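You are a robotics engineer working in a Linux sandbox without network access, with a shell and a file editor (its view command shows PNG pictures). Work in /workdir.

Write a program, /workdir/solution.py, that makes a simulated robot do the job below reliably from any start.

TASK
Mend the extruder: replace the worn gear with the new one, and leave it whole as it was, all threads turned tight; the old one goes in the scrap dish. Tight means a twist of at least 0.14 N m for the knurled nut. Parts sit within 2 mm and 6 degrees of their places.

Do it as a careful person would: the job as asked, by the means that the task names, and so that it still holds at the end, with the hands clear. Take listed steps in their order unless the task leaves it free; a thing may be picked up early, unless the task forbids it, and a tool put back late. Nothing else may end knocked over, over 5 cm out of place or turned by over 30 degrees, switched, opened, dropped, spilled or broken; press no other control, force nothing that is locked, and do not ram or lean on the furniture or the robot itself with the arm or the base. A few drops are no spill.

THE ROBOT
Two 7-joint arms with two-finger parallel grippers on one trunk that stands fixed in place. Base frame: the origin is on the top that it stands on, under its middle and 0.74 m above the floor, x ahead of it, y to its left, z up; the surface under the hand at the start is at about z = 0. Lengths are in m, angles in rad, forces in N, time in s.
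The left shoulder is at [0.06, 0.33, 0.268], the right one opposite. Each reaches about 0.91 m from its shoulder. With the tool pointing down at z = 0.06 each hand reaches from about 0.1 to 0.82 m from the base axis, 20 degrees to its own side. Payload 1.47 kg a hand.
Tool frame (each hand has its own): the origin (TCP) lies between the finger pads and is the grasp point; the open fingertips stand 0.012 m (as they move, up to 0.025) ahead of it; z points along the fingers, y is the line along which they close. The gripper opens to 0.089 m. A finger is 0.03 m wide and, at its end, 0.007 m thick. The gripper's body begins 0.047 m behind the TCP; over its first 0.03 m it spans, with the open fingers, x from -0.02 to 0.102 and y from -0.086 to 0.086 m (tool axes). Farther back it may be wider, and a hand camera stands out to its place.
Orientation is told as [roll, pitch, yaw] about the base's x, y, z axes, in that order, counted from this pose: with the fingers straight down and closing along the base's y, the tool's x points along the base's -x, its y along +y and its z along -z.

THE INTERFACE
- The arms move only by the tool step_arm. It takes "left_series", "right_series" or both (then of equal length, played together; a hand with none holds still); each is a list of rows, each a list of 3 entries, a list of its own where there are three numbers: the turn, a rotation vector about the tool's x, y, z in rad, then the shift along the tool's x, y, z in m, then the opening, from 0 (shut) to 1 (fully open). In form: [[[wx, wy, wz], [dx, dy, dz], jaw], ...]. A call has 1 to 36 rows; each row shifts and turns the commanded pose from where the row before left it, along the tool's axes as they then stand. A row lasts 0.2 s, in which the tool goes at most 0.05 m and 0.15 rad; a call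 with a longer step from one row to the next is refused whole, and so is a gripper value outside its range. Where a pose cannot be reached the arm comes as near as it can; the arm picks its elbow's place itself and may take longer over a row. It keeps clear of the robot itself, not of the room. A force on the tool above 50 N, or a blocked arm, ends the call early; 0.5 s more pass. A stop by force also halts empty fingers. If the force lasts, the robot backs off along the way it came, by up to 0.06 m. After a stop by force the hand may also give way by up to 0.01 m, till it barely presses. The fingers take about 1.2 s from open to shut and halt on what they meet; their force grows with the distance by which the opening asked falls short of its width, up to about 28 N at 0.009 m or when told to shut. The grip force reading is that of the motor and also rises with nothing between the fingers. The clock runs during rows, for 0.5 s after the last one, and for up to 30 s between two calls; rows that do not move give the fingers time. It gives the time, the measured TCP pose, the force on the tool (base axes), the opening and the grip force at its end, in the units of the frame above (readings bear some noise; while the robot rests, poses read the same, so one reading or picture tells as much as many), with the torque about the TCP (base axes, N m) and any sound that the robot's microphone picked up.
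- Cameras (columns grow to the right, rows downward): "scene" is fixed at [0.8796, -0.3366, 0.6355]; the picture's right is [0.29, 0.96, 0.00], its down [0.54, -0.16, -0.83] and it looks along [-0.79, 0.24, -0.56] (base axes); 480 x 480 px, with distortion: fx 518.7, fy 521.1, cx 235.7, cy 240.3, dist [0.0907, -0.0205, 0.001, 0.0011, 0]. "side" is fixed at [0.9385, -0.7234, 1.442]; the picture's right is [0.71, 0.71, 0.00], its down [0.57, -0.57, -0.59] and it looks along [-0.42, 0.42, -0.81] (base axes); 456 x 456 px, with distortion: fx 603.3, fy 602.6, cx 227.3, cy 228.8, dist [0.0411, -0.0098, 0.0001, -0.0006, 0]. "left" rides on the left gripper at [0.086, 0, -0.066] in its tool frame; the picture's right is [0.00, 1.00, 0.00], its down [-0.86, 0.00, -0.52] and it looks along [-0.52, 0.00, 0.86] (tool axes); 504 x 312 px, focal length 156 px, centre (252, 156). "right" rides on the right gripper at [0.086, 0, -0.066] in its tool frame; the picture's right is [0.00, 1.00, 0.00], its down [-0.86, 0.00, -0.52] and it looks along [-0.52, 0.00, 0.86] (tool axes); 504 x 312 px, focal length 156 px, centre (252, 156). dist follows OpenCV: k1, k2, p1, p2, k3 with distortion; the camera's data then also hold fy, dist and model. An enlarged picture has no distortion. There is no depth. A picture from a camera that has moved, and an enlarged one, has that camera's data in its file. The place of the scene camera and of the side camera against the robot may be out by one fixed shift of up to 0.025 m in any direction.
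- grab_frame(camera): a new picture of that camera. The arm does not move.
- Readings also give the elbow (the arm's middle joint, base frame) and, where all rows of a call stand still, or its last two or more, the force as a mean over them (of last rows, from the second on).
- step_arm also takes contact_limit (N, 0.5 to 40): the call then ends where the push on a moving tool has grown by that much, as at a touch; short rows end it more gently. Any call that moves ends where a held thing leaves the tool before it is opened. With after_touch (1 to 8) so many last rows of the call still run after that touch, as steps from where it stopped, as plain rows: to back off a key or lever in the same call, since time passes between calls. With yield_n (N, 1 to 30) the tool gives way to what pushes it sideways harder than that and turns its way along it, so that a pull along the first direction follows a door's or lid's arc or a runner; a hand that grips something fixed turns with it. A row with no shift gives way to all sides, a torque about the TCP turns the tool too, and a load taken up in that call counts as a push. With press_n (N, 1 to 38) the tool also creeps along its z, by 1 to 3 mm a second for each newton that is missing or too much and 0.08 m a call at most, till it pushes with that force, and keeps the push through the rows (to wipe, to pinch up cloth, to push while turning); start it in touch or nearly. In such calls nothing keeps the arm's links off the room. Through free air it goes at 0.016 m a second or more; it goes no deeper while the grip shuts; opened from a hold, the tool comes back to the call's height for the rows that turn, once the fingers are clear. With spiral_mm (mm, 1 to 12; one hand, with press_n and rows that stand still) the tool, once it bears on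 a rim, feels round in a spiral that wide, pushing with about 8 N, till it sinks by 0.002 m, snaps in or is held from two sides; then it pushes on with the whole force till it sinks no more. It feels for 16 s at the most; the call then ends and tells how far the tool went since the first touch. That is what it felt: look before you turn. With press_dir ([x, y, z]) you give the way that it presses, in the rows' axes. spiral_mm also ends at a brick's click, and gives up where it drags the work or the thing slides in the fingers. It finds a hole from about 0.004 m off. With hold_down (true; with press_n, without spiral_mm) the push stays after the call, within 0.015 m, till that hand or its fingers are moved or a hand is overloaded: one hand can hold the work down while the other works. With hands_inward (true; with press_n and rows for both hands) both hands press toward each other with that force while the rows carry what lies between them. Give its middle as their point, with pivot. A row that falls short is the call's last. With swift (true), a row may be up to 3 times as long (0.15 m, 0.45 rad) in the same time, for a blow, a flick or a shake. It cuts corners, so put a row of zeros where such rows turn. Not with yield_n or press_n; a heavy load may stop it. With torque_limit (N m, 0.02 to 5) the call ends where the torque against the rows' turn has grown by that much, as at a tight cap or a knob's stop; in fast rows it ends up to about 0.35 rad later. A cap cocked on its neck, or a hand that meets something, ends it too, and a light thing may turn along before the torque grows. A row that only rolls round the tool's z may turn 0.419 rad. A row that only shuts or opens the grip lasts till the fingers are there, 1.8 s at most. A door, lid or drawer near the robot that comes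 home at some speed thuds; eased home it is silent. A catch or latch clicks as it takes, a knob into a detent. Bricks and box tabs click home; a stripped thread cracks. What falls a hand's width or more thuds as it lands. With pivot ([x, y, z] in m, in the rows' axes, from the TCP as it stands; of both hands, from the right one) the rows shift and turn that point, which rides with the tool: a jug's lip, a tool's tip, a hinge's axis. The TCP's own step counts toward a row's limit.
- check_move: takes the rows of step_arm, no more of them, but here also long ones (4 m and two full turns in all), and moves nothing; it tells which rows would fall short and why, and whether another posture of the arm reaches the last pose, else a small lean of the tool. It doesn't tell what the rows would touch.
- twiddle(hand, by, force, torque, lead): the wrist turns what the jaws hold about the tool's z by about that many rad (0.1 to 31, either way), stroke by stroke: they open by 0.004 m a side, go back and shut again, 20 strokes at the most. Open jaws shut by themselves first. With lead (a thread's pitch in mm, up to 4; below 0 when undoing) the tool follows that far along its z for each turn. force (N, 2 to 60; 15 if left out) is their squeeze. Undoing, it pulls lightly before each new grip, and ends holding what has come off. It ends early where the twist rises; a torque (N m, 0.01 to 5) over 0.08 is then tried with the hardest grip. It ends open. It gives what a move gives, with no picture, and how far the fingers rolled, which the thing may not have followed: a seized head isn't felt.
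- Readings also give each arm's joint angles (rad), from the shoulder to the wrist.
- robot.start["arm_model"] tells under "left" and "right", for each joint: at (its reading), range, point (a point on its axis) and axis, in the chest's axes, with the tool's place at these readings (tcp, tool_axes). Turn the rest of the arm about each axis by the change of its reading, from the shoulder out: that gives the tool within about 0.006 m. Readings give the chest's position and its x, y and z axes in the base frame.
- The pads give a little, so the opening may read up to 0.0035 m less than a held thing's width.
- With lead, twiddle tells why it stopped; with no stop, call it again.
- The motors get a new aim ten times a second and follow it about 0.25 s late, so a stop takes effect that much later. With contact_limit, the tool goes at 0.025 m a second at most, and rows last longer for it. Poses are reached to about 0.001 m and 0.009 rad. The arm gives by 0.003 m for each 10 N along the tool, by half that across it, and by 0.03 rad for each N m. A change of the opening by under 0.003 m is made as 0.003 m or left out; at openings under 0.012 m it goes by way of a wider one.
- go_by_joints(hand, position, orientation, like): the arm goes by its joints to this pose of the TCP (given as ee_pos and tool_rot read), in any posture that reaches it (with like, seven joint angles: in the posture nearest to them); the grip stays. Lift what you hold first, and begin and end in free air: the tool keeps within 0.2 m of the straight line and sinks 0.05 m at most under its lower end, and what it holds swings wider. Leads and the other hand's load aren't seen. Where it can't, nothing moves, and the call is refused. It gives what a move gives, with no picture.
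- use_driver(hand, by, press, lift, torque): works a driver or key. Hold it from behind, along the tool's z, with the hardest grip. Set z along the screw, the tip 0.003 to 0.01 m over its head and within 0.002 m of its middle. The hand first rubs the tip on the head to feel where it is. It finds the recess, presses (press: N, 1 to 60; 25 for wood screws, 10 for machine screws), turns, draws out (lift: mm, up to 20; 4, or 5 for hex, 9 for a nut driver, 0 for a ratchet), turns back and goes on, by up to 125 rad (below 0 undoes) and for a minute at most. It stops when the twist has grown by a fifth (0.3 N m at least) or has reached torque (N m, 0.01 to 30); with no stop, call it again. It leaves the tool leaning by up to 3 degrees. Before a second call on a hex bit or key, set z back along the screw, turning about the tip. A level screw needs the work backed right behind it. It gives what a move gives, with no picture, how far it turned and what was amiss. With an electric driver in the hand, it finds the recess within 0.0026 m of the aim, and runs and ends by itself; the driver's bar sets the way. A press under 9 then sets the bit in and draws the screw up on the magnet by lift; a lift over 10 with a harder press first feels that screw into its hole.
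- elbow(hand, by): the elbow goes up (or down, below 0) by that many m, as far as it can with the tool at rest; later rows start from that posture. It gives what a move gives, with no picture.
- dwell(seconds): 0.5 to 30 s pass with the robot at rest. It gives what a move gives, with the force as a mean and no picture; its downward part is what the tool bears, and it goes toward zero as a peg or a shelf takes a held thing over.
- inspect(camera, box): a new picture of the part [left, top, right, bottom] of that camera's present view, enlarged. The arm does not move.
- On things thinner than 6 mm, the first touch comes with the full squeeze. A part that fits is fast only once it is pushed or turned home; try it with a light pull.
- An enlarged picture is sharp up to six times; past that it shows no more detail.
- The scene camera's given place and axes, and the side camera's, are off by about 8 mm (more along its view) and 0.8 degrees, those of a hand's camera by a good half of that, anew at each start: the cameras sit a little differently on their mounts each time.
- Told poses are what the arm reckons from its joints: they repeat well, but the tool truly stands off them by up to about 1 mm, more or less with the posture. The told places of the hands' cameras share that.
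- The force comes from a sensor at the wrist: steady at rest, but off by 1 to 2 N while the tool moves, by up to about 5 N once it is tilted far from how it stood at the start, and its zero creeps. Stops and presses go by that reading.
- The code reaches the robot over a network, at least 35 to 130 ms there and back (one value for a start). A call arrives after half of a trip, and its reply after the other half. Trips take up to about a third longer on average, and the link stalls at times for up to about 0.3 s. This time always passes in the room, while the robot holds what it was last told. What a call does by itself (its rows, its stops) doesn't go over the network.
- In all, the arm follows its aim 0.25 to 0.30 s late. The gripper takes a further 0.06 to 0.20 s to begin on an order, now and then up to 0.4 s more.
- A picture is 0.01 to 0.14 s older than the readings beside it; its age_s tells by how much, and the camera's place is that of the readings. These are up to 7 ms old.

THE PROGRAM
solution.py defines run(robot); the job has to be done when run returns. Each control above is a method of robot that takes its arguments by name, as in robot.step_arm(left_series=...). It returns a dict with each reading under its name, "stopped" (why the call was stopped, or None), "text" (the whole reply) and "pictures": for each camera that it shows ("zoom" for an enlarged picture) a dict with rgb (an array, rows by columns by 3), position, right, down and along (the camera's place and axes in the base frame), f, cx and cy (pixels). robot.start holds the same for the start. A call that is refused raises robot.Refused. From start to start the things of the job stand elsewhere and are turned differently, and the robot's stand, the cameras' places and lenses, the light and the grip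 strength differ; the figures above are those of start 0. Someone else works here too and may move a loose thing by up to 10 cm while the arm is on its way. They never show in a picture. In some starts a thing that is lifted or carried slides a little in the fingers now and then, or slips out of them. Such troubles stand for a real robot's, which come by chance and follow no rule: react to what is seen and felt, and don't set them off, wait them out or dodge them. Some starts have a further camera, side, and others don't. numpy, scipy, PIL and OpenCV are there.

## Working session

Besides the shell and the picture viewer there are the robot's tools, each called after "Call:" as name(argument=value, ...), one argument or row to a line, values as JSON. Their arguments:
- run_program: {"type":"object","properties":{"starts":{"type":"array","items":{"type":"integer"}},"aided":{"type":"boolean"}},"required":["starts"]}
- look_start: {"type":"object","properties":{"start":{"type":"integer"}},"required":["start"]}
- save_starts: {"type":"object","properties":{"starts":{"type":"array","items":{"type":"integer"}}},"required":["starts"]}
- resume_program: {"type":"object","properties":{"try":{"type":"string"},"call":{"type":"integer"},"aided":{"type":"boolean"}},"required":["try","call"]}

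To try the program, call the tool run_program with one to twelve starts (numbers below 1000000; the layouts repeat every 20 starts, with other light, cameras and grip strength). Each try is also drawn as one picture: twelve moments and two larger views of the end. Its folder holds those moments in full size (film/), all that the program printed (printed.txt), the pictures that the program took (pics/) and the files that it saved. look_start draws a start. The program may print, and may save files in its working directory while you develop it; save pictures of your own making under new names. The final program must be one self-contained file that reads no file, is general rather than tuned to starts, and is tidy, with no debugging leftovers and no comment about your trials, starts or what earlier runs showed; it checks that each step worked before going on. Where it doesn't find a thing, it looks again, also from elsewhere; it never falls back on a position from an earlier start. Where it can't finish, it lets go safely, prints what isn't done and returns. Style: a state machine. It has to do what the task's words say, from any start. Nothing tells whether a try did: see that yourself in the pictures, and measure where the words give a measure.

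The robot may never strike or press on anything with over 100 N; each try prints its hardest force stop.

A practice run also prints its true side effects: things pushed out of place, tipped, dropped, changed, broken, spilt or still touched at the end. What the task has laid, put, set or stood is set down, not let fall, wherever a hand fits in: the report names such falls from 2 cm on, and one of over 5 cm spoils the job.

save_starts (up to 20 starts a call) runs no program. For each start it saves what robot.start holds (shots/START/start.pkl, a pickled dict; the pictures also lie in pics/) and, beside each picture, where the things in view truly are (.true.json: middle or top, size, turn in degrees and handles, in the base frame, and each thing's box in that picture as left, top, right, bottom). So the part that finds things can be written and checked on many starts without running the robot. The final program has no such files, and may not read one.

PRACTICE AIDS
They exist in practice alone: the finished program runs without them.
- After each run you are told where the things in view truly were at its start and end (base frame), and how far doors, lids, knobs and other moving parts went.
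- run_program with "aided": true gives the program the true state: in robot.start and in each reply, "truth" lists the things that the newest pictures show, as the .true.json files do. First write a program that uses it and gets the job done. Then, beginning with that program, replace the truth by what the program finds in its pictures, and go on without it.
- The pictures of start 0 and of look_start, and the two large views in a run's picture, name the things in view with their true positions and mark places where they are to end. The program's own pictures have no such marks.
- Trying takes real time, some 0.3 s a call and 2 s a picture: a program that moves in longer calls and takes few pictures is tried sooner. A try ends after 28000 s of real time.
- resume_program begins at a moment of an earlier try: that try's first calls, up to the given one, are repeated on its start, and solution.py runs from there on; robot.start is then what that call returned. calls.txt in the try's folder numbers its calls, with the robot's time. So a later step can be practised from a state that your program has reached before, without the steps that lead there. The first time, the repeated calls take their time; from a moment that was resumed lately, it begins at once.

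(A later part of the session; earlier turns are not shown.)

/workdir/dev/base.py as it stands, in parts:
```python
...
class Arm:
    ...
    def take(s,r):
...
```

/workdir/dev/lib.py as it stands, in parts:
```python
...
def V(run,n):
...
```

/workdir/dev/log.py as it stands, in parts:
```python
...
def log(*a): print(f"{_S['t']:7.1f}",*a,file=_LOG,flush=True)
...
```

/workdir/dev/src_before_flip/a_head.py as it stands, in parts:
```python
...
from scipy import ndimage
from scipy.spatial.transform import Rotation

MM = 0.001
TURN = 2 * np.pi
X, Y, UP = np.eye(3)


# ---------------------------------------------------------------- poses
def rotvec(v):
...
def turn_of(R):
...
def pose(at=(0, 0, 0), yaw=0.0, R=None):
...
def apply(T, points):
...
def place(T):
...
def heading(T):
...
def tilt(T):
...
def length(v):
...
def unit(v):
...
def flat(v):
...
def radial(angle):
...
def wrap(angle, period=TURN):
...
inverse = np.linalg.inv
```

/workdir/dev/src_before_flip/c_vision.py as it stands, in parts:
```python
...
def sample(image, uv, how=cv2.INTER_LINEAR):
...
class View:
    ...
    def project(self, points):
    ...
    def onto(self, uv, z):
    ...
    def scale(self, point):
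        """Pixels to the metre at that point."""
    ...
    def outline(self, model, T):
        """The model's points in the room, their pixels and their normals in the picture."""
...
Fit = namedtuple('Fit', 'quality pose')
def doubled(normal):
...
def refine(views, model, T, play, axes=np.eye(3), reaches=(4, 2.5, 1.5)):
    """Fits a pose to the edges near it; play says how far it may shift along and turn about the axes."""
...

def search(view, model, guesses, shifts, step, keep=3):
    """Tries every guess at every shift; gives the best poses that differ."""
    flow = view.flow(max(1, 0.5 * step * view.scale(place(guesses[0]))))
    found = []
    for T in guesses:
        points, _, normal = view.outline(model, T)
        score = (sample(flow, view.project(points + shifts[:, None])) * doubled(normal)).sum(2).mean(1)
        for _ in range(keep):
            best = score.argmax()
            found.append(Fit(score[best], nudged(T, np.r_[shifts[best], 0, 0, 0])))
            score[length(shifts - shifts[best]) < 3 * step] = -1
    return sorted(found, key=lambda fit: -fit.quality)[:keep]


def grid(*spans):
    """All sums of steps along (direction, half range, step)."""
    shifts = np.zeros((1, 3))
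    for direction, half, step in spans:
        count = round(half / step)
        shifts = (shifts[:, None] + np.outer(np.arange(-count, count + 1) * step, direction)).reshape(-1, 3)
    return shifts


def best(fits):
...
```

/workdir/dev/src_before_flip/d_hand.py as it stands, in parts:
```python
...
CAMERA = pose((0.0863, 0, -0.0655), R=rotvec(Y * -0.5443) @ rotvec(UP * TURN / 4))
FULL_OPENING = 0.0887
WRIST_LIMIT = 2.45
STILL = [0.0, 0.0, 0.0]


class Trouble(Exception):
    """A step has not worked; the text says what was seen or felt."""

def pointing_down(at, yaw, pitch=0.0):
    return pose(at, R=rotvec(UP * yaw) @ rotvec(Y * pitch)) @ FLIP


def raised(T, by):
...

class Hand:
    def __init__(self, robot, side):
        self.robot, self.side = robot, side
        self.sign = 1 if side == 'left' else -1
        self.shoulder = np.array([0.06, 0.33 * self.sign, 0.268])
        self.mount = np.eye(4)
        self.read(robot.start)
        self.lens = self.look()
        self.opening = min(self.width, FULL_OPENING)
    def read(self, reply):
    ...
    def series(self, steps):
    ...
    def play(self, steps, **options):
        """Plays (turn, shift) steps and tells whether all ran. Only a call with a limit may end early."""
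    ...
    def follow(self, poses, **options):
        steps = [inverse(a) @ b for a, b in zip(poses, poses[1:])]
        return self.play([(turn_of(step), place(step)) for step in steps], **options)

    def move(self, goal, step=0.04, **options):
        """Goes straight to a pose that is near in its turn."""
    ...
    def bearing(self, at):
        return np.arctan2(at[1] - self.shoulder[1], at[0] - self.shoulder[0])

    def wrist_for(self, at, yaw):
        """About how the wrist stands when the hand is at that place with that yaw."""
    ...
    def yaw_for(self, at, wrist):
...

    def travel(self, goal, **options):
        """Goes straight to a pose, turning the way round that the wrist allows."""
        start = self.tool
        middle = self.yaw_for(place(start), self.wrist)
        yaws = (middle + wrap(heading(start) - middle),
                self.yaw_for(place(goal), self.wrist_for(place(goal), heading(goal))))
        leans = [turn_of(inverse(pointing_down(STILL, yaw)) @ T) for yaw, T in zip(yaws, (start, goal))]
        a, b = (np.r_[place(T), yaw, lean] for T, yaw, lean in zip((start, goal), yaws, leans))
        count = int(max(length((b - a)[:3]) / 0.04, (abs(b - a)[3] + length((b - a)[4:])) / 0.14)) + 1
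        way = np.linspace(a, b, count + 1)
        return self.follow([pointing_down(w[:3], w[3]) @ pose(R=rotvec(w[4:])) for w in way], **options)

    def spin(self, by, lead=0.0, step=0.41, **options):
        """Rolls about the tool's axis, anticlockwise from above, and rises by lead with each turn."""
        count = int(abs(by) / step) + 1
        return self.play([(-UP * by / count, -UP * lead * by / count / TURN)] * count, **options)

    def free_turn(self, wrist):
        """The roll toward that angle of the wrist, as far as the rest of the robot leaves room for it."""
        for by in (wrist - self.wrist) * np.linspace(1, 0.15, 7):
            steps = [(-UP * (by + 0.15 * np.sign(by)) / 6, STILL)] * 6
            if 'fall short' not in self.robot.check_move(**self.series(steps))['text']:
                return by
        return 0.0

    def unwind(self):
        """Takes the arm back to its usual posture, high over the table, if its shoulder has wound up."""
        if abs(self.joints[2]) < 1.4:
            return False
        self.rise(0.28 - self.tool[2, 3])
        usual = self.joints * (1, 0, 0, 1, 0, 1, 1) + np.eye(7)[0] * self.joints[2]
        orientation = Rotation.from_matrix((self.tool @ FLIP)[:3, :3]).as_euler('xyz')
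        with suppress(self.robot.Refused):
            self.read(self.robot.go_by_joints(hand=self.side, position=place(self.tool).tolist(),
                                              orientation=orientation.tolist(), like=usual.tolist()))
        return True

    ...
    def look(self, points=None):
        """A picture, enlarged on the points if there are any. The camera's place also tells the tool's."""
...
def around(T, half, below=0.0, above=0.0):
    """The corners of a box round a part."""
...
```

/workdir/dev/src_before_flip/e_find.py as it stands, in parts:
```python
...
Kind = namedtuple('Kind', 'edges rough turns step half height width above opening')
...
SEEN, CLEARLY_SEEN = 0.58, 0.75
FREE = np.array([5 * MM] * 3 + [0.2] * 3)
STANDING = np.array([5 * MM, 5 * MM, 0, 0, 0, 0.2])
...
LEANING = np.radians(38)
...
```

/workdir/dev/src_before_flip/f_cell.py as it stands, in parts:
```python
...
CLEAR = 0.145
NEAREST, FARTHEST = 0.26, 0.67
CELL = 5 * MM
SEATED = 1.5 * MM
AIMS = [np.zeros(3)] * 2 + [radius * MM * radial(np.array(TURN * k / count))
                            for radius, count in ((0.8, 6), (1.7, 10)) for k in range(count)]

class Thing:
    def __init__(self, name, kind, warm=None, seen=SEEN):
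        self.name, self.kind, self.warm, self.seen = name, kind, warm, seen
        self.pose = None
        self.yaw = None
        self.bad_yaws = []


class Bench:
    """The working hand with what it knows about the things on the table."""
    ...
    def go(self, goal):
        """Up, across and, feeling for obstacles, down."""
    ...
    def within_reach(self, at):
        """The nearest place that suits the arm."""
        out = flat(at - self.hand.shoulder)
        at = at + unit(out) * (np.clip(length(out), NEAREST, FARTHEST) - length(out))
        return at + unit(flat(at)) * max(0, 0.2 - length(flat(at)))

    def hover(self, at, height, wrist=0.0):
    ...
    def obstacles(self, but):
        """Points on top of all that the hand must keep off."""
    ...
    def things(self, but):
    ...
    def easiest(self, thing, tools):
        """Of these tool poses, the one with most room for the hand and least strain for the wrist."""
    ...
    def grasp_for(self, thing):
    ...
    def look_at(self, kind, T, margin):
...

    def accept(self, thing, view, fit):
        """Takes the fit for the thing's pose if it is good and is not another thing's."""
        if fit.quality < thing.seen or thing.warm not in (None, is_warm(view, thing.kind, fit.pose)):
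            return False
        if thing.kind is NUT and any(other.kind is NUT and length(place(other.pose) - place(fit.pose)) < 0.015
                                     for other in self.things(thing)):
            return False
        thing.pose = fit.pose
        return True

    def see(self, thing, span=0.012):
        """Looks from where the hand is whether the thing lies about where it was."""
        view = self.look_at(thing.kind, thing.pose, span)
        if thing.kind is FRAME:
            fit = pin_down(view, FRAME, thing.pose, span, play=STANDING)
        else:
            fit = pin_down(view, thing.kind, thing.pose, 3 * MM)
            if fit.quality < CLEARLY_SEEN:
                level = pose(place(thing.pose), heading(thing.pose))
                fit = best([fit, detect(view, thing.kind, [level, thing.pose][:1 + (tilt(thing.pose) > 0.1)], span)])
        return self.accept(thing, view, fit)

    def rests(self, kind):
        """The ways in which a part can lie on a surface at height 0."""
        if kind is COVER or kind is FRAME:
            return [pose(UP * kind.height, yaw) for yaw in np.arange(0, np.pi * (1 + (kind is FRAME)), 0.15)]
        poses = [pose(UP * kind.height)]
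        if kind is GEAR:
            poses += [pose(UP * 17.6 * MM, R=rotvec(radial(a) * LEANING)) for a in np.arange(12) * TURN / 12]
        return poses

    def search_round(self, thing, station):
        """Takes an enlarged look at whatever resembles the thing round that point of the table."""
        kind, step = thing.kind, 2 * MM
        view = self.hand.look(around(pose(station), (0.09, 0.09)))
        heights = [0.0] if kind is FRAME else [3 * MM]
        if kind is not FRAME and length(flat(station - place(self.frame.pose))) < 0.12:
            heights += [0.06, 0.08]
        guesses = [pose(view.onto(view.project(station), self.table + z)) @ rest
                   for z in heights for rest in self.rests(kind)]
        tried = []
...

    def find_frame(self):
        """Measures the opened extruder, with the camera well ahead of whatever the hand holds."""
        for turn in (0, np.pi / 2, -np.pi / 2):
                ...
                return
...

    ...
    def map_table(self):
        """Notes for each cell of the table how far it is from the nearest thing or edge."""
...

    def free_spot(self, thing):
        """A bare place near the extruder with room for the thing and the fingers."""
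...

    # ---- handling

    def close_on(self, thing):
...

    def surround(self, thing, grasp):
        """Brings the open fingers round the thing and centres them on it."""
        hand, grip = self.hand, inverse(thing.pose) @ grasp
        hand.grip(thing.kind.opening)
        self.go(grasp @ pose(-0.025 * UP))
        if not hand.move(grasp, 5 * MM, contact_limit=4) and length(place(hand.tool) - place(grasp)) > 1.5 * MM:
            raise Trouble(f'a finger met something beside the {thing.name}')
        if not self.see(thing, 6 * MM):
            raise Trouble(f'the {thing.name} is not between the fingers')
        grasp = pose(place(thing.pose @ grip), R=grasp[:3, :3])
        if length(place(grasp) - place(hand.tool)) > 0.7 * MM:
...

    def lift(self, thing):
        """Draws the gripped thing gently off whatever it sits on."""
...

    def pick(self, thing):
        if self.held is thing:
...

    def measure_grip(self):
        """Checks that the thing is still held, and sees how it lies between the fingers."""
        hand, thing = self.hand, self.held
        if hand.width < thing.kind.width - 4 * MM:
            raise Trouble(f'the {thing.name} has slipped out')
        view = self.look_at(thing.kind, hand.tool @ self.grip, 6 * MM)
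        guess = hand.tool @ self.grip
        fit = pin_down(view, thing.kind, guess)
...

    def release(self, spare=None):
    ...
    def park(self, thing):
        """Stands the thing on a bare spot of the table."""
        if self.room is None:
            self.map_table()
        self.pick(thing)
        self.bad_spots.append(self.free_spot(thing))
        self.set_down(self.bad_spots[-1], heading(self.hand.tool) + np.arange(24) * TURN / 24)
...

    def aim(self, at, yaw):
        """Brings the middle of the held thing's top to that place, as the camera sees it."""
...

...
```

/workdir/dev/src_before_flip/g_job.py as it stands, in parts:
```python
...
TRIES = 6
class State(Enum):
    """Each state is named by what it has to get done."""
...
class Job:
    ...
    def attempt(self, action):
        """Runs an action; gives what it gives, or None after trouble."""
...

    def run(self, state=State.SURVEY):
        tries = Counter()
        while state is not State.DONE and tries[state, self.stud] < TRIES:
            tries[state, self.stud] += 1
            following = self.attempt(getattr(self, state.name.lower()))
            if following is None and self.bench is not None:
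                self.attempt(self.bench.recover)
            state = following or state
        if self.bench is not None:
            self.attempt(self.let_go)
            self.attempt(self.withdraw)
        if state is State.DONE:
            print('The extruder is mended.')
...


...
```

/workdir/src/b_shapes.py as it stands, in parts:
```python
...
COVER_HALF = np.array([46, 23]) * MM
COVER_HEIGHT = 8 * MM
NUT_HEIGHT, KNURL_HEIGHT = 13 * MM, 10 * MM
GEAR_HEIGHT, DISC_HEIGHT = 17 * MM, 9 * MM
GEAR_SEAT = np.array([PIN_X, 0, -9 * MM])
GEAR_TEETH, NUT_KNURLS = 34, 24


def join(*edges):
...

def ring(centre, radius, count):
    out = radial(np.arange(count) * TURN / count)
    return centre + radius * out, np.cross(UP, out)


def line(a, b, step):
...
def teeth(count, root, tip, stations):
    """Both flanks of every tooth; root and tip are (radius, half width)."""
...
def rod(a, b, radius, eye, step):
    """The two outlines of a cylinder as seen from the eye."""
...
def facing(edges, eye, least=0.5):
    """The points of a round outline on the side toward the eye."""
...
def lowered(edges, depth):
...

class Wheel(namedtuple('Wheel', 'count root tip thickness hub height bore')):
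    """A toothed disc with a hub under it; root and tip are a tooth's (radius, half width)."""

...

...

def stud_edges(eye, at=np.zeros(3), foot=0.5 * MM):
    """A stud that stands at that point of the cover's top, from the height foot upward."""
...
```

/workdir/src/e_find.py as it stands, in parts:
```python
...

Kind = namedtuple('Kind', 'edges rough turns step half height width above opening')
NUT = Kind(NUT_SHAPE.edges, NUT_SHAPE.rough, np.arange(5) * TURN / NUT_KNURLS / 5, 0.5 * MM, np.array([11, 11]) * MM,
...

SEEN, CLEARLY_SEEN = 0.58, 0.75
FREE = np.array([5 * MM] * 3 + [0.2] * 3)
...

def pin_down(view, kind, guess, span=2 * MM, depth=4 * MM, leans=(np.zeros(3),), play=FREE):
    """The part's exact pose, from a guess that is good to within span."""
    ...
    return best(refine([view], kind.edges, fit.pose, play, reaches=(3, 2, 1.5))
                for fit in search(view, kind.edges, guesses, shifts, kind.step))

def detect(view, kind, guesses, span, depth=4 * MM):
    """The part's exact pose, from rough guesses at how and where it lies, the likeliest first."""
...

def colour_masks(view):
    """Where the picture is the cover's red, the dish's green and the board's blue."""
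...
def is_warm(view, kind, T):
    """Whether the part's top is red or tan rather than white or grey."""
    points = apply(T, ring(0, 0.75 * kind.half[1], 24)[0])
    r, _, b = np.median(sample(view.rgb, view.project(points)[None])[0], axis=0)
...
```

View /tmp/m.png

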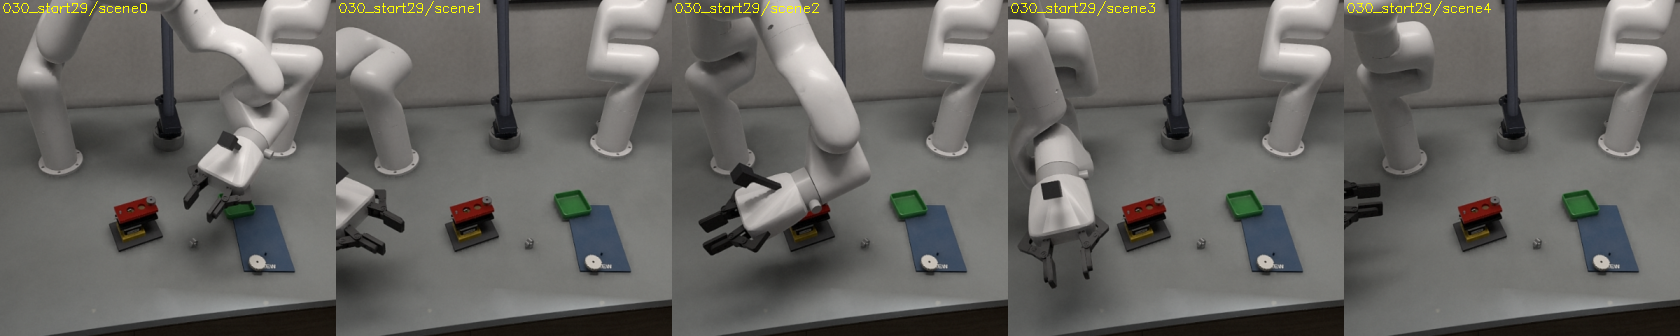

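```bash
cd /workdir && python3 - <<'E'
def sub(p,old,new,count=1):
    s=open(p).read(); assert old in s,(p,old); open(p,'w').write(s.replace(old,new) if count==0 else s.replace(old,new,count))
def cut(p,a,b,new):
    s=open(p).read(); i=s.index(a); j=s.index(b,i); open(p,'w').write(s[:i]+new+s[j:])
A,B,C,D,E_,F,G=[f'src/{n}.py' for n in 'a_head b_shapes c_vision d_hand e_find f_cell g_job'.split()]
sub(A,'X, Y, UP = np.eye(3)\n','X, Y, UP = np.eye(3)\nZERO = np.zeros(3)\n')
sub(A,'from scipy.spatial.transform','from scipy.spatial import KDTree\nfrom scipy.spatial.transform')
sub(D,'STILL = [0.0, 0.0, 0.0]\n','')
for p in (D,F): sub(p,'STILL','ZERO',0)
for p in (B,E_,F): sub(p,'np.zeros(3)','ZERO',0)
sub(B,'''NUT_HEIGHT, KNURL_HEIGHT = 13 * MM, 10 * MM
GEAR_HEIGHT, DISC_HEIGHT = 17 * MM, 9 * MM
''','''NUT_HEIGHT, GEAR_HEIGHT = 13 * MM, 17 * MM
''')
sub(B,'GEAR_TEETH, NUT_KNURLS = 34, 24\n','')
cut(B,'class Wheel(','def stud_edges(','''class Wheel:
    """A toothed disc with a hub under it; root and tip are a tooth's (radius, half width)."""

    def __init__(self, count, root, tip, thickness, hub, height, bore):
        self.count, self.thickness, self.hub, self.height, self.bore = count, thickness, hub, height, bore
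        self.radius = (root[0] + tip[0]) / 2
        self.rim = self.flanks = teeth(count, root, tip, (0.35, 0.65))
        if tip[1]:
            lands = [ring(0, root[0] + 0.16 * MM, count, 0.5), ring(0, tip[0] - 0.25 * MM, count)]
            self.rim, self.flanks = join(self.flanks, *lands), (np.zeros((0, 3)),) * 2
        self.ridges = join(ring(0, root[0], count, 0.5), ring(0, tip[0], count))
        self.turns = np.arange(5) * TURN / count / 5
        self.hull = np.concatenate([ring(0, tip[0], 24)[0], ring(-UP * thickness, tip[0], 24)[0],
                                    ring(-UP * height, hub, 24)[0]])

    def rough(self, eye):
        circle = ring(0, self.radius, 44)
        return self.seen_from(eye, circle, circle, 20)

    def edges(self, eye):
        return self.seen_from(eye, self.rim, self.flanks, 40)

    def seen_from(self, eye, rim, far_rim, count):
        rise, down = unit(eye + UP * self.thickness / 2)[2], -UP * self.thickness
        bore, collar = ring(0, self.bore, count), ring(-UP * self.height, self.hub, count)
        if rise > 0.45:
            return join(rim, lowered(facing(far_rim, eye), self.thickness), bore)
        if rise < -0.45:
            return join(lowered(rim, self.thickness), facing(far_rim, eye), lowered(bore, self.height), collar)
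        near = facing(rim, eye, 0)
        parts = [near, lowered(near, self.thickness), rod(ZERO, down, self.radius, eye, 1.5 * MM),
                 *(line(p, p + down, 3 * MM) for p in facing(self.ridges, eye, 0.3)[0])]
        if rise < 0.2:
            parts += [facing(collar, eye, 0), rod(down, -UP * self.height, self.hub, eye, MM)]
        if abs(rise) > 0.2:
            parts += [lowered(bore, self.height * (rise < 0)),
                      lowered(facing(rim, eye * (-1, -1, 1), 0), self.thickness * (rise < 0))]
        return join(*parts)


NUT_SHAPE = Wheel(24, (10.37 * MM, 1.3 * MM), (11.07 * MM, 0), 10 * MM, 6.5 * MM, NUT_HEIGHT, 2.75 * MM)
GEAR_SHAPE = Wheel(34, (15.77 * MM, 1.25 * MM), (18.2 * MM, 0.25 * MM), 9 * MM, 7.8 * MM, GEAR_HEIGHT, 2.6 * MM)


''')
sub(B,'''def ring(centre, radius, count):
    out = radial(np.arange(count) * TURN / count)''','''def ring(centre, radius, count, phase=0.0):
    out = radial((np.arange(count) + phase) * TURN / count)''')
cut(C,'def search(','def grid(','''def search(views, model, guesses, shifts, step, keep=3):
    """Tries every guess at every shift; gives the best poses that differ."""
    flows = [view.flow(max(1, 0.5 * step * view.scale(place(guesses[0])))) for view in views]
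    found = []
    for T in guesses:
        score = np.zeros(len(shifts))
        for view, flow in zip(views, flows):
            points, _, normal = view.outline(model, T)
            score += (sample(flow, view.project(points + shifts[:, None])) * doubled(normal)).sum(2).mean(1)
        for _ in range(keep):
            top = score.argmax()
            found.append(Fit(score[top] / len(views), pose(shifts[top]) @ T))
            score[length(shifts - shifts[top]) < 3 * step] = -np.inf
    return sorted(found, key=lambda fit: -fit.quality)[:keep]


''')
sub(E_,'search(view, ','search([view], ',0); sub(F,'search(view, ','search([view], ',0)
cut(E_,'Kind = namedtuple','SEEN, CLEARLY','''Kind = namedtuple('Kind', 'edges rough turns step half height width above opening wheel')
NUT = Kind(NUT_SHAPE.edges, NUT_SHAPE.rough, NUT_SHAPE.turns, 0.5 * MM, np.array([11, 11]) * MM,
           NUT_HEIGHT, width=22 * MM, above=15 * MM, opening=34 * MM, wheel=NUT_SHAPE)
GEAR = Kind(GEAR_SHAPE.edges, GEAR_SHAPE.rough, GEAR_SHAPE.turns, 0.5 * MM, np.array([18, 18]) * MM,
            GEAR_HEIGHT, width=34.3 * MM, above=18 * MM, opening=46 * MM, wheel=GEAR_SHAPE)
COVER = Kind(cover_edges, cover_edges, np.arange(-3, 4) * 0.03, MM, COVER_HALF,
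             COVER_HEIGHT, width=46 * MM, above=17 * MM, opening=60 * MM, wheel=None)
FRAME = Kind(frame_edges, frame_edges, np.arange(-3, 4) * 0.03, MM, np.array([53, 23]) * MM,
             83.7 * MM, width=None, above=None, opening=None, wheel=None)

''')
sub(E_,'''def pin_down(''','''def middle(kind, T):
    """The middle of a nut's or gear's disc, or of another part's top."""
    return apply(T, -UP * kind.wheel.thickness / 2) if kind.wheel else place(T)


def bottom(kind, T):
    return apply(T, kind.wheel.hull)[:, 2].min() if kind.wheel else T[2, 3] - kind.height


def standing(kind, T, at):
    """The pose shifted so that the part rests on that point."""
    return pose(at - flat(middle(kind, T)) - UP * bottom(kind, T)) @ T


def rests(kind, at, on_side=False):
    """The ways in which a part can lie at that point of a surface."""
    if kind.wheel:
        turns = [ZERO, X * np.pi, *ring(0, LEANING, 12)[0][:12 * (kind is GEAR)],
                 *ring(0, np.pi / 2, 24)[0][:24 * on_side]]
    else:
        turns = np.outer(np.arange(0, TURN if kind is FRAME else np.pi, 0.15), UP)
    return [standing(kind, pose(R=rotvec(turn)), at) for turn in turns]


def has_fallen(T):
    return tilt(T) > LEANING + 0.2


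def pin_down(''')
sub(E_,'''def colour_masks(''','''def either_way_up(view, kind, fit):
    """The better of a nut's or gear's fit and the one with its hub on the disc's other face."""
    other = pin_down(view, kind, fit.pose @ pose(-UP * kind.wheel.thickness, R=rotvec(X * np.pi)), MM, 0)
    return other if other.quality > fit.quality + 0.02 else fit


def lumps(view, near, radius):
    """The places round a point where edges crowd within that radius and hardly any lie about it."""
    step = 2 * MM
    cells = (grid((X, 0.1, step), (Y, 0.1, step)) + near).reshape(101, 101, 3)
    out = length(cells[20:-20, 20:-20] - near) / radius
    inner, outer = out < 1.1, (out > 1.5) & (out < 2.1)
    busy = length(sample(view.flow(1), view.project(cells)))
    score = cv2.filter2D(busy, -1, inner / inner.sum() - 1.5 * outer / outer.sum())
    peaks = (score == ndimage.maximum_filter(score, 15)) & (score > 0.33)
    return cells[peaks][np.argsort(-score[peaks])]


def colour_masks(''')
sub(E_,"ring(0, 0.75 * kind.half[1], 24)[0])","ring(-UP * 3 * MM, 0.75 * kind.half[1], 24)[0])")

# ---- hand
sub(D,'''def pointing_down(''','''class Lost(Exception):
    """A thing has been looked for everywhere in vain."""


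def pointing_down(''')
sub(D,'return np.arctan2(at[1] - self.shoulder[1], at[0] - self.shoulder[0])','return np.arctan2(at[..., 1] - self.shoulder[1], at[..., 0] - self.shoulder[0])')
cut(D,'    def travel(','    def spin(','''    def travel(self, goal):
        """Goes to a pose in an arc about the shoulder, turning the way round that the wrist allows."""
        def polar(T, wrist):
            at = place(T)
            lean = turn_of(inverse(pointing_down(ZERO, self.yaw_for(at, wrist))) @ T)
            return np.r_[self.bearing(at), length(flat(at - self.shoulder)), at[2], wrist, lean]

        def tool(bearing, reach, z, wrist, *lean):
            at = flat(self.shoulder) + reach * radial(bearing) + UP * z
            return pointing_down(at, self.yaw_for(at, wrist)) @ pose(R=rotvec(lean))
        now = self.wrist + wrap(self.wrist_for(place(self.tool), heading(self.tool)) - self.wrist)
        a, b = polar(self.tool, now), polar(goal, self.wrist_for(place(goal), heading(goal)))
        bearing, reach, z, wrist, *lean = b - a
        far, turn = length([bearing * max(a[1], b[1]), reach, z]), abs(bearing + wrist) + length(lean)
        self.follow([tool(*way) for way in np.linspace(a, b, int(max(far / 0.04, turn / 0.14)) + 2)])

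''')
cut(D,'    def free_turn(','    def unwind(','''    def could_play(self, steps):
        return 'fall short' not in self.robot.check_move(**self.series(steps))['text']

    def free_turn(self, wrist):
        """The roll toward that angle of the wrist, as far as the rest of the robot leaves room for it."""
        for by in (wrist - self.wrist) * np.linspace(1, 0.15, 7):
            if self.could_play([(-UP * (by + 0.15 * np.sign(by)) / 6, ZERO)] * 6):
                return by
        return 0.0

''')
sub(D,'''        steps = [inverse(a) @ b for a, b in zip(poses, poses[1:])]
        return self.play([(turn_of(step), place(step)) for step in steps], **options)
''','''        return self.play(steps_through(poses), **options)
''')
sub(D,'''class Hand:''','''def steps_through(poses):
    steps = [inverse(a) @ b for a, b in zip(poses, poses[1:])]
    return [(turn_of(step), place(step)) for step in steps]


class Hand:''')
sub(D,'FULL_OPENING = 0.0887\n','FULL_OPENING, FINGER_REACH = 0.0887, 0.024\n')

# ---- bench
sub(F,"SEATED = 1.5 * MM\n","SEATED = 1.5 * MM\nLAID_BACK = 1.35\n")
sub(F,'''        """The nearest place that suits the arm."""
        out = flat(at - self.hand.shoulder)
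        at = at + unit(out) * (np.clip(length(out), NEAREST, FARTHEST) - length(out))
''','''        """The nearest place that suits the arm; close in and high up, its elbow would stand out behind."""
        out, nearest = flat(at - self.hand.shoulder), NEAREST + 0.6 * max(0, at[2] - CLEAR)
        at = at + unit(out) * (np.clip(length(out), nearest, FARTHEST) - length(out))
''')
cut(F,'    def accept(','    def find_frame(','''    def accept(self, thing, view, fit):
        """Takes the fit for the thing's pose if it is good and is not another thing's."""
        on_side = abs(fit.pose[2, 2]) < 0.5
        if fit.quality < thing.seen - 0.13 * on_side or thing.warm not in (None, is_warm(view, thing.kind, fit.pose)):
            return False
        if thing.kind is NUT and any(other.kind is NUT and length(place(other.pose) - place(fit.pose)) < 0.015
                                     for other in self.things(thing)):
            return False
        turned = thing.kind is COVER and fit.pose[:3, 0] @ thing.pose[:3, 0] < 0
        thing.pose = fit.pose @ pose(yaw=np.pi * turned)
        return True

    def see(self, thing, span=0.012):
        """Looks from where the hand is whether the thing lies about where it was."""
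        kind, view = thing.kind, self.look_at(thing.kind, thing.pose, span)
        if kind is FRAME:
            return self.accept(thing, view, pin_down(view, FRAME, thing.pose, span, play=STANDING))
        fit = pin_down(view, kind, thing.pose, 3 * MM)
        if fit.quality < CLEARLY_SEEN:
            level = pose(place(thing.pose), heading(thing.pose))
            fit = best([fit, detect(view, kind, [level, thing.pose][:1 + (tilt(thing.pose) > 0.1)], span)])
        return self.accept(thing, view, either_way_up(view, kind, fit) if kind.wheel and thing.loose else fit)

    def study(self, thing, near):
        """Looks from three sides for a nut or gear that may lie any way up at about that place."""
        kind, at, views = thing.kind, flat(near) + UP * self.table, []
        for wrist in np.array([2, 0, -2]) * np.copysign(1, self.hand.wrist):
            self.hover(at, CLEAR, wrist)
            views.append(self.hand.look(around(pose(at), kind.half + 0.02, 0, kind.width)))
        step = 1.5 * MM
        shifts = grid((X, 0.015, step), (Y, 0.015, step), (UP, 6 * MM, 3 * MM)) + UP * 6 * MM
        guesses = search(views, kind.rough, rests(kind, at, on_side=True), shifts, step, keep=5)
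        return self.accept(thing, views[1], best(refine(views, kind.edges, guess.pose @ pose(yaw=turn), FREE)
                                                 for guess in guesses for turn in kind.turns))

    def search_round(self, thing, station):
        """Takes an enlarged look at whatever resembles the thing round that point of the table."""
        kind, step = thing.kind, 2 * MM
        view = self.hand.look(around(pose(station), (0.09, 0.09)))
        heights = [0.0] if kind is FRAME else [3 * MM]
        if kind is not FRAME and length(flat(station - place(self.frame.pose))) < 0.12:
            heights += [0.06, 0.08]
        guesses = [T for z in heights for T in rests(kind, view.onto(view.project(station), self.table + z))]
        tried = []
        for guess in search([view], kind.rough, guesses, grid((X, 0.08, step), (Y, 0.08, step)), step, keep=12):
            at = flat(middle(kind, guess.pose)) + UP * bottom(kind, guess.pose)
            if guess.quality > 0.3 and len(tried) < 4 and all(length(at - other) > 0.015 for other in tried):
                tried.append(at)
                close = self.look_at(kind, guess.pose, 0.012)
                if self.accept(thing, close, detect(close, kind, rests(kind, at), 6 * MM, 0.012)):
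                    return True
        if not kind.wheel:
            return False
        strange = [at for at in lumps(view, station + UP * kind.half[0], kind.half[0])
                   if all(length(at - place(other.pose)) > 0.03 for other in self.things(thing))]
        return any(self.study(thing, at) for at in strange[:2])

    def hunt(self, thing, near):
        """Searches the table outward from a point, from one side and then from two others."""
        thing.loose = True
        stations = grid((X, 0.4, 0.12), (Y, 0.6, 0.12)) + flat(near) + UP * self.table
        stations = [at for at in stations[np.argsort(length(stations - near), kind='stable')]
                    if 0.03 < at[0] < 0.58 and length(self.within_reach(at) - at) < 0.1]
        for wrist, count in ((0, 9), (2, 9), (-2, None), (0, None)):
            for station in stations[:count]:
                self.hover(station, 0.2, wrist)
                if self.search_round(thing, station):
                    return
        raise Lost(f'the {thing.name} is nowhere to be seen')

    def see_from_above(self, thing):
        if has_fallen(thing.pose):
            return self.study(thing, middle(thing.kind, thing.pose))
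        self.go(pointing_down(flat(place(thing.pose)) + UP * CLEAR, heading(self.grasp_for(thing))))
        return self.see(thing)

    def find(self, thing):
        """Leaves the hand over the thing, with the thing the right way up and its pose freshly seen."""
        if thing.pose is None:
            self.hunt(thing, place(self.board))
        for _ in range(6):
            if not self.see_from_above(thing):
                self.hunt(thing, place(thing.pose))
            elif has_fallen(thing.pose):
                self.tip(thing)
            else:
                return
        raise Trouble(f'the {thing.name} is not clearly seen standing')

''')
sub(F,"        self.bad_yaws = []\n\n","        self.bad_yaws = []\n        self.loose = False\n\n")
cut(F,'    def free_spot(','    # ---- handling','''    def room_for(self, thing):
        """The table's cells, and how far each is from anything but that thing."""
        if self.room is None:
            self.map_table()
        cells, room = self.room
        for other in self.things(thing):
            room = np.minimum(room, length(flat(cells - place(other.pose))) - length(other.kind.half))
        for spot in self.bad_spots:
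            room = np.minimum(room, length(flat(cells - spot)))
        return cells, room

    def free_spot(self, thing):
        """A bare place near the extruder with room for the thing and the fingers."""
        cells, room = self.room_for(thing)
        away, reach = length(flat(cells - place(self.frame.pose))), length(flat(cells - self.hand.shoulder))
        need = length(thing.kind.half) + 0.02
        cost = (abs(away - 0.115 - need) - 2 * np.minimum(room - need, 0.025) + 10 * np.maximum(need - room, 0)
                + 3 * np.maximum(abs(reach - 0.46) - 0.13, 0) + 3 * np.maximum(0.27 - cells[..., 0], 0))
        return cells.reshape(-1, 3)[cost.argmin()]

    def free_lanes(self, thing):
        """Bare spots, the best first, each with a yaw at which the hand has room to lie back across the arm."""
        cells, room = self.room_for(thing)
        spots = cells[::3, ::3][room[::3, ::3] > 0.035]
        wrists = np.tile((-2.2, -1.9, -1.6, -1.3, 1.3, 1.6, 1.9, 2.2), len(spots))
        spots = spots.repeat(8, axis=0)
        yaws, out = self.hand.yaw_for(spots, wrists), flat(spots - self.hand.shoulder)
        lanes = spots + np.array([0, 0.05, 0.1, 0.15])[:, None, None] * radial(yaws)
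        bare = ndimage.map_coordinates(room, np.moveaxis(lanes - cells[0, 0], 2, 0)[:2] / CELL, order=0)
        clear = KDTree(flat(self.obstacles(thing))).query(flat(spots + 0.24 * radial(yaws) - 0.04 * unit(out)))[0]
        spare = np.minimum(bare.min(0) - 0.05, clear - 0.11)
        cost = (-np.minimum(spare, 0.015) + 0.01 * abs(abs(wrists) - 1.5)
                + 0.02 * abs(length(out) - 0.45) + np.maximum(0.33 - length(out), 0))
        return [(spots[i], yaws[i]) for i in np.argsort(cost)[:60] if spare[i] > -0.02]

''')
sub(F,'''    def surround(self, thing, grasp):
        """Brings the open fingers round the thing and centres them on it."""
        hand, grip = self.hand, inverse(thing.pose) @ grasp
        hand.grip(thing.kind.opening)
        self.go(grasp @ pose(-0.025 * UP))
        if not hand.move(grasp, 5 * MM, contact_limit=4) and length(place(hand.tool) - place(grasp)) > 1.5 * MM:
            raise Trouble(f'a finger met something beside the {thing.name}')
        if not self.see(thing, 6 * MM):
            raise Trouble(f'the {thing.name} is not between the fingers')
''','''    def approach(self, thing, grasp):
        hand = self.hand
        hand.grip(thing.kind.opening)
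        self.go(grasp @ pose(-0.025 * UP))
        if not hand.move(grasp, 5 * MM, contact_limit=4) and length(place(hand.tool) - place(grasp)) > 1.5 * MM:
            raise Trouble(f'a finger met something beside the {thing.name}')

    def surround(self, thing, grasp):
        """Brings the open fingers round the thing and centres them on it."""
        hand, grip = self.hand, inverse(thing.pose) @ grasp
        self.approach(thing, grasp)
        if not self.see(thing, 6 * MM) or has_fallen(thing.pose):
            raise Trouble(f'the {thing.name} does not stand between the fingers')
''')
sub(F,'''        if self.room is None:
            self.map_table()
        self.pick(thing)
''','''        self.pick(thing)
''')
sub(F,'''    def aim(self''','''    def tip(self, thing):
        """Gives a fallen nut or gear a quarter turn: takes it from above and sets it down with the hand laid back."""
        hand, kind, T = self.hand, thing.kind, thing.pose
        lanes, on_side = self.free_lanes(thing), T[2, 2] > -0.7
        thing.yaw = np.arctan2(-T[1, 2], -T[0, 2])
        at = middle(kind, T)
        at[2] = max(at[2] + 0.017, bottom(kind, T) + FINGER_REACH + 1.5 * MM)
        yaws = thing.yaw + np.arange(0, TURN, np.pi if on_side else TURN / 24)
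        grasp = self.easiest(thing, [pointing_down(at, yaw) @ pose(0.011 * X) for yaw in yaws])
        pitch = 0 if on_side and grasp[:3, 0] @ T[:3, 2] < 0 else LAID_BACK
        self.take(thing, grasp, self.approach)
        for spot, yaw in lanes:
            down = standing(kind, pointing_down(ZERO, yaw, pitch) @ self.grip, spot) @ inverse(self.grip)
            upright, laid = (pointing_down(flat(place(down)) + UP * CLEAR, yaw, angle) for angle in (0, pitch))
            self.go(upright)
            if hand.could_play(steps_through([hand.tool, laid, down])):
                break
        else:
            self.park(thing)
            raise Trouble(f'there is no room to turn the {thing.name} over')
        hand.move(laid)
        hand.move(raised(down, 0.012), 0.01, contact_limit=6)
        hand.move(raised(down, -2 * MM), 2 * MM, contact_limit=3)
        self.release(6 * MM)
        hand.rise(0.03, 5 * MM)
        hand.move(laid)
        hand.move(upright)
        thing.pose = standing(kind, thing.pose if abs(thing.pose[2, 2]) < 0.7 else pose(), spot)

    def aim(self''')
cut(F,'    def pick(','    def measure_grip(','''    def take(self, thing, grasp, reach):
        """Grips and lifts the thing; a yaw of the hand that fails is shunned the next time."""
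        thing.bad_yaws.append(heading(grasp))
        reach(thing, grasp)
        self.close_on(thing)
        thing.bad_yaws.clear()
        self.lift(thing)

    def pick(self, thing):
        if self.held is not thing:
            self.find(thing)
            self.take(thing, self.grasp_for(thing), self.surround)

''')
sub(F,'''.width - 4 * MM:
            self.release()
        if self.held is None:''','''.width - 4 * MM:
            self.held.loose = True
            self.release()
        if self.held is None:''')
cut(G,'    def run(self, state','        if self.bench is not None:\n            self.attempt(self.let_go)','''    def run(self, state=State.SURVEY):
        tries = Counter()
        try:
            while state is not State.DONE and tries[state, self.stud] < TRIES:
                tries[state, self.stud] += 1
                following = self.attempt(getattr(self, state.name.lower()))
                if following is None and self.bench is not None:
                    self.attempt(self.bench.recover)
                state = following or state
        except Lost as lost:
            print(lost)
''')
E
cat > /tmp/t5.py <<'E'
exec(open('/workdir/dev/lib.py').read())
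import re
# upright against inverted, on logged pictures
def cases(run):
    for l in open(f'/workdir/runs/{run}/log.txt'):
        m=re.search(r'accept (nut|new gear|worn gear) v(\d+) True q([\d.]+) \[\s*([-\d.]+)\s+([-\d.]+)\s+([-\d.]+)\s*\] yaw ([-\d.]+) tilt \[\s*([-\d.]+)\s+([-\d.]+)',l)
        if m: yield m[1],int(m[2]),float(m[3]),pose(np.array([float(x) for x in m.groups()[3:6]])*MM,R=rotvec(np.cross(UP,np.radians([float(m[8]),float(m[9]),0])))@rotvec(UP*np.radians(float(m[7]))))
for run in ('028_start29','028_start26','028_start22','027_start18','028_start37'):
    out=[]
    for name,n,q,T in cases(run):
        kind=NUT if name=='nut' else GEAR
        if kind is NUT and T[2,3]>0.05: continue
        v=V(run,n); f=pin_down(v,kind,T)
        o=pin_down(v,kind,f.pose@pose(-UP*kind.wheel.thickness,R=rotvec(X*np.pi)),MM,0)
        out.append(f'{name[0:4]}{n}:{q:.2f}/{f.quality:.2f}/{o.quality:.2f}')
    print(run,*out)
E
python3 /tmp/t5.py
```

```text
028_start29 nut41:0.89/0.88/0.93 nut42:0.72/0.71/0.82 nut43:0.78/0.78/0.86 nut47:0.73/0.72/0.82 nut48:0.75/0.75/0.80
028_start26 nut30:0.99/0.99/0.61 nut44:0.93/0.93/0.56 worn51:0.86/0.86/0.63 worn52:0.86/0.86/0.62 new 71:0.97/0.97/0.69 new 72:0.95/0.95/0.69 new 73:0.95/0.95/0.69 new 81:0.97/0.97/0.70 nut91:0.95/0.95/0.59 nut92:0.96/0.96/0.61 nut93:1.00/1.00/0.61 nut110:0.86/0.86/0.53 nut111:0.75/0.75/0.44 nut112:1.00/1.00/0.61
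028_start22 nut31:0.87/0.88/0.55 nut45:0.98/0.98/0.61 worn52:0.85/0.85/0.64 worn53:0.77/0.77/0.59 new 62:0.96/0.96/0.74 new 63:0.99/0.99/0.72 new 64:0.88/0.88/0.63 new 70:0.95/0.95/0.68 nut79:0.89/0.90/0.56 nut80:0.91/0.91/0.60 nut81:1.00/1.00/0.63 nut97:0.93/0.93/0.57 nut98:0.84/0.84/0.53 nut99:1.00/1.00/0.64
027_start18 nut30:0.94/0.94/0.58 nut44:0.99/0.99/0.60 worn51:0.89/0.89/0.65 worn52:0.82/0.82/0.59 worn57:0.91/0.91/0.65 new 70:0.98/0.98/0.71 new 71:0.98/0.98/0.71 new 72:0.93/0.93/0.67 new 82:0.95/0.95/0.69 nut92:0.99/0.99/0.65 nut93:0.99/0.99/0.64 nut97:1.00/1.00/0.63 nut98:0.95/0.95/0.62 nut99:0.97/0.97/0.64 nut100:1.00/1.00/0.65 nut117:0.96/0.96/0.61 nut118:0.97/0.97/0.62 nut119:1.00/1.00/0.64 nut123:0.91/0.91/0.61 nut124:0.96/0.96/0.61 nut125:0.96/0.96/0.62 nut126:0.97/0.97/0.60 worn149:0.87/0.87/0.71
028_start37 nut30:1.00/1.00/0.62 nut44:1.00/1.00/0.61 worn51:0.83/0.83/0.61 worn52:0.83/0.83/0.59 new 68:1.00/1.00/0.72 new 69:1.00/1.00/0.72 new 70:0.93/0.93/0.67 new 79:0.98/0.98/0.74 nut89:0.99/0.99/0.64 nut90:0.99/0.99/0.65 nut91:1.00/1.00/0.61 nut106:1.00/1.00/0.65 nut107:1.00/1.00/0.63 nut111:0.98/0.98/0.65 nut112:0.99/0.99/0.63 nut113:1.00/1.00/0.64 nut114:1.00/1.00/0.62
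```

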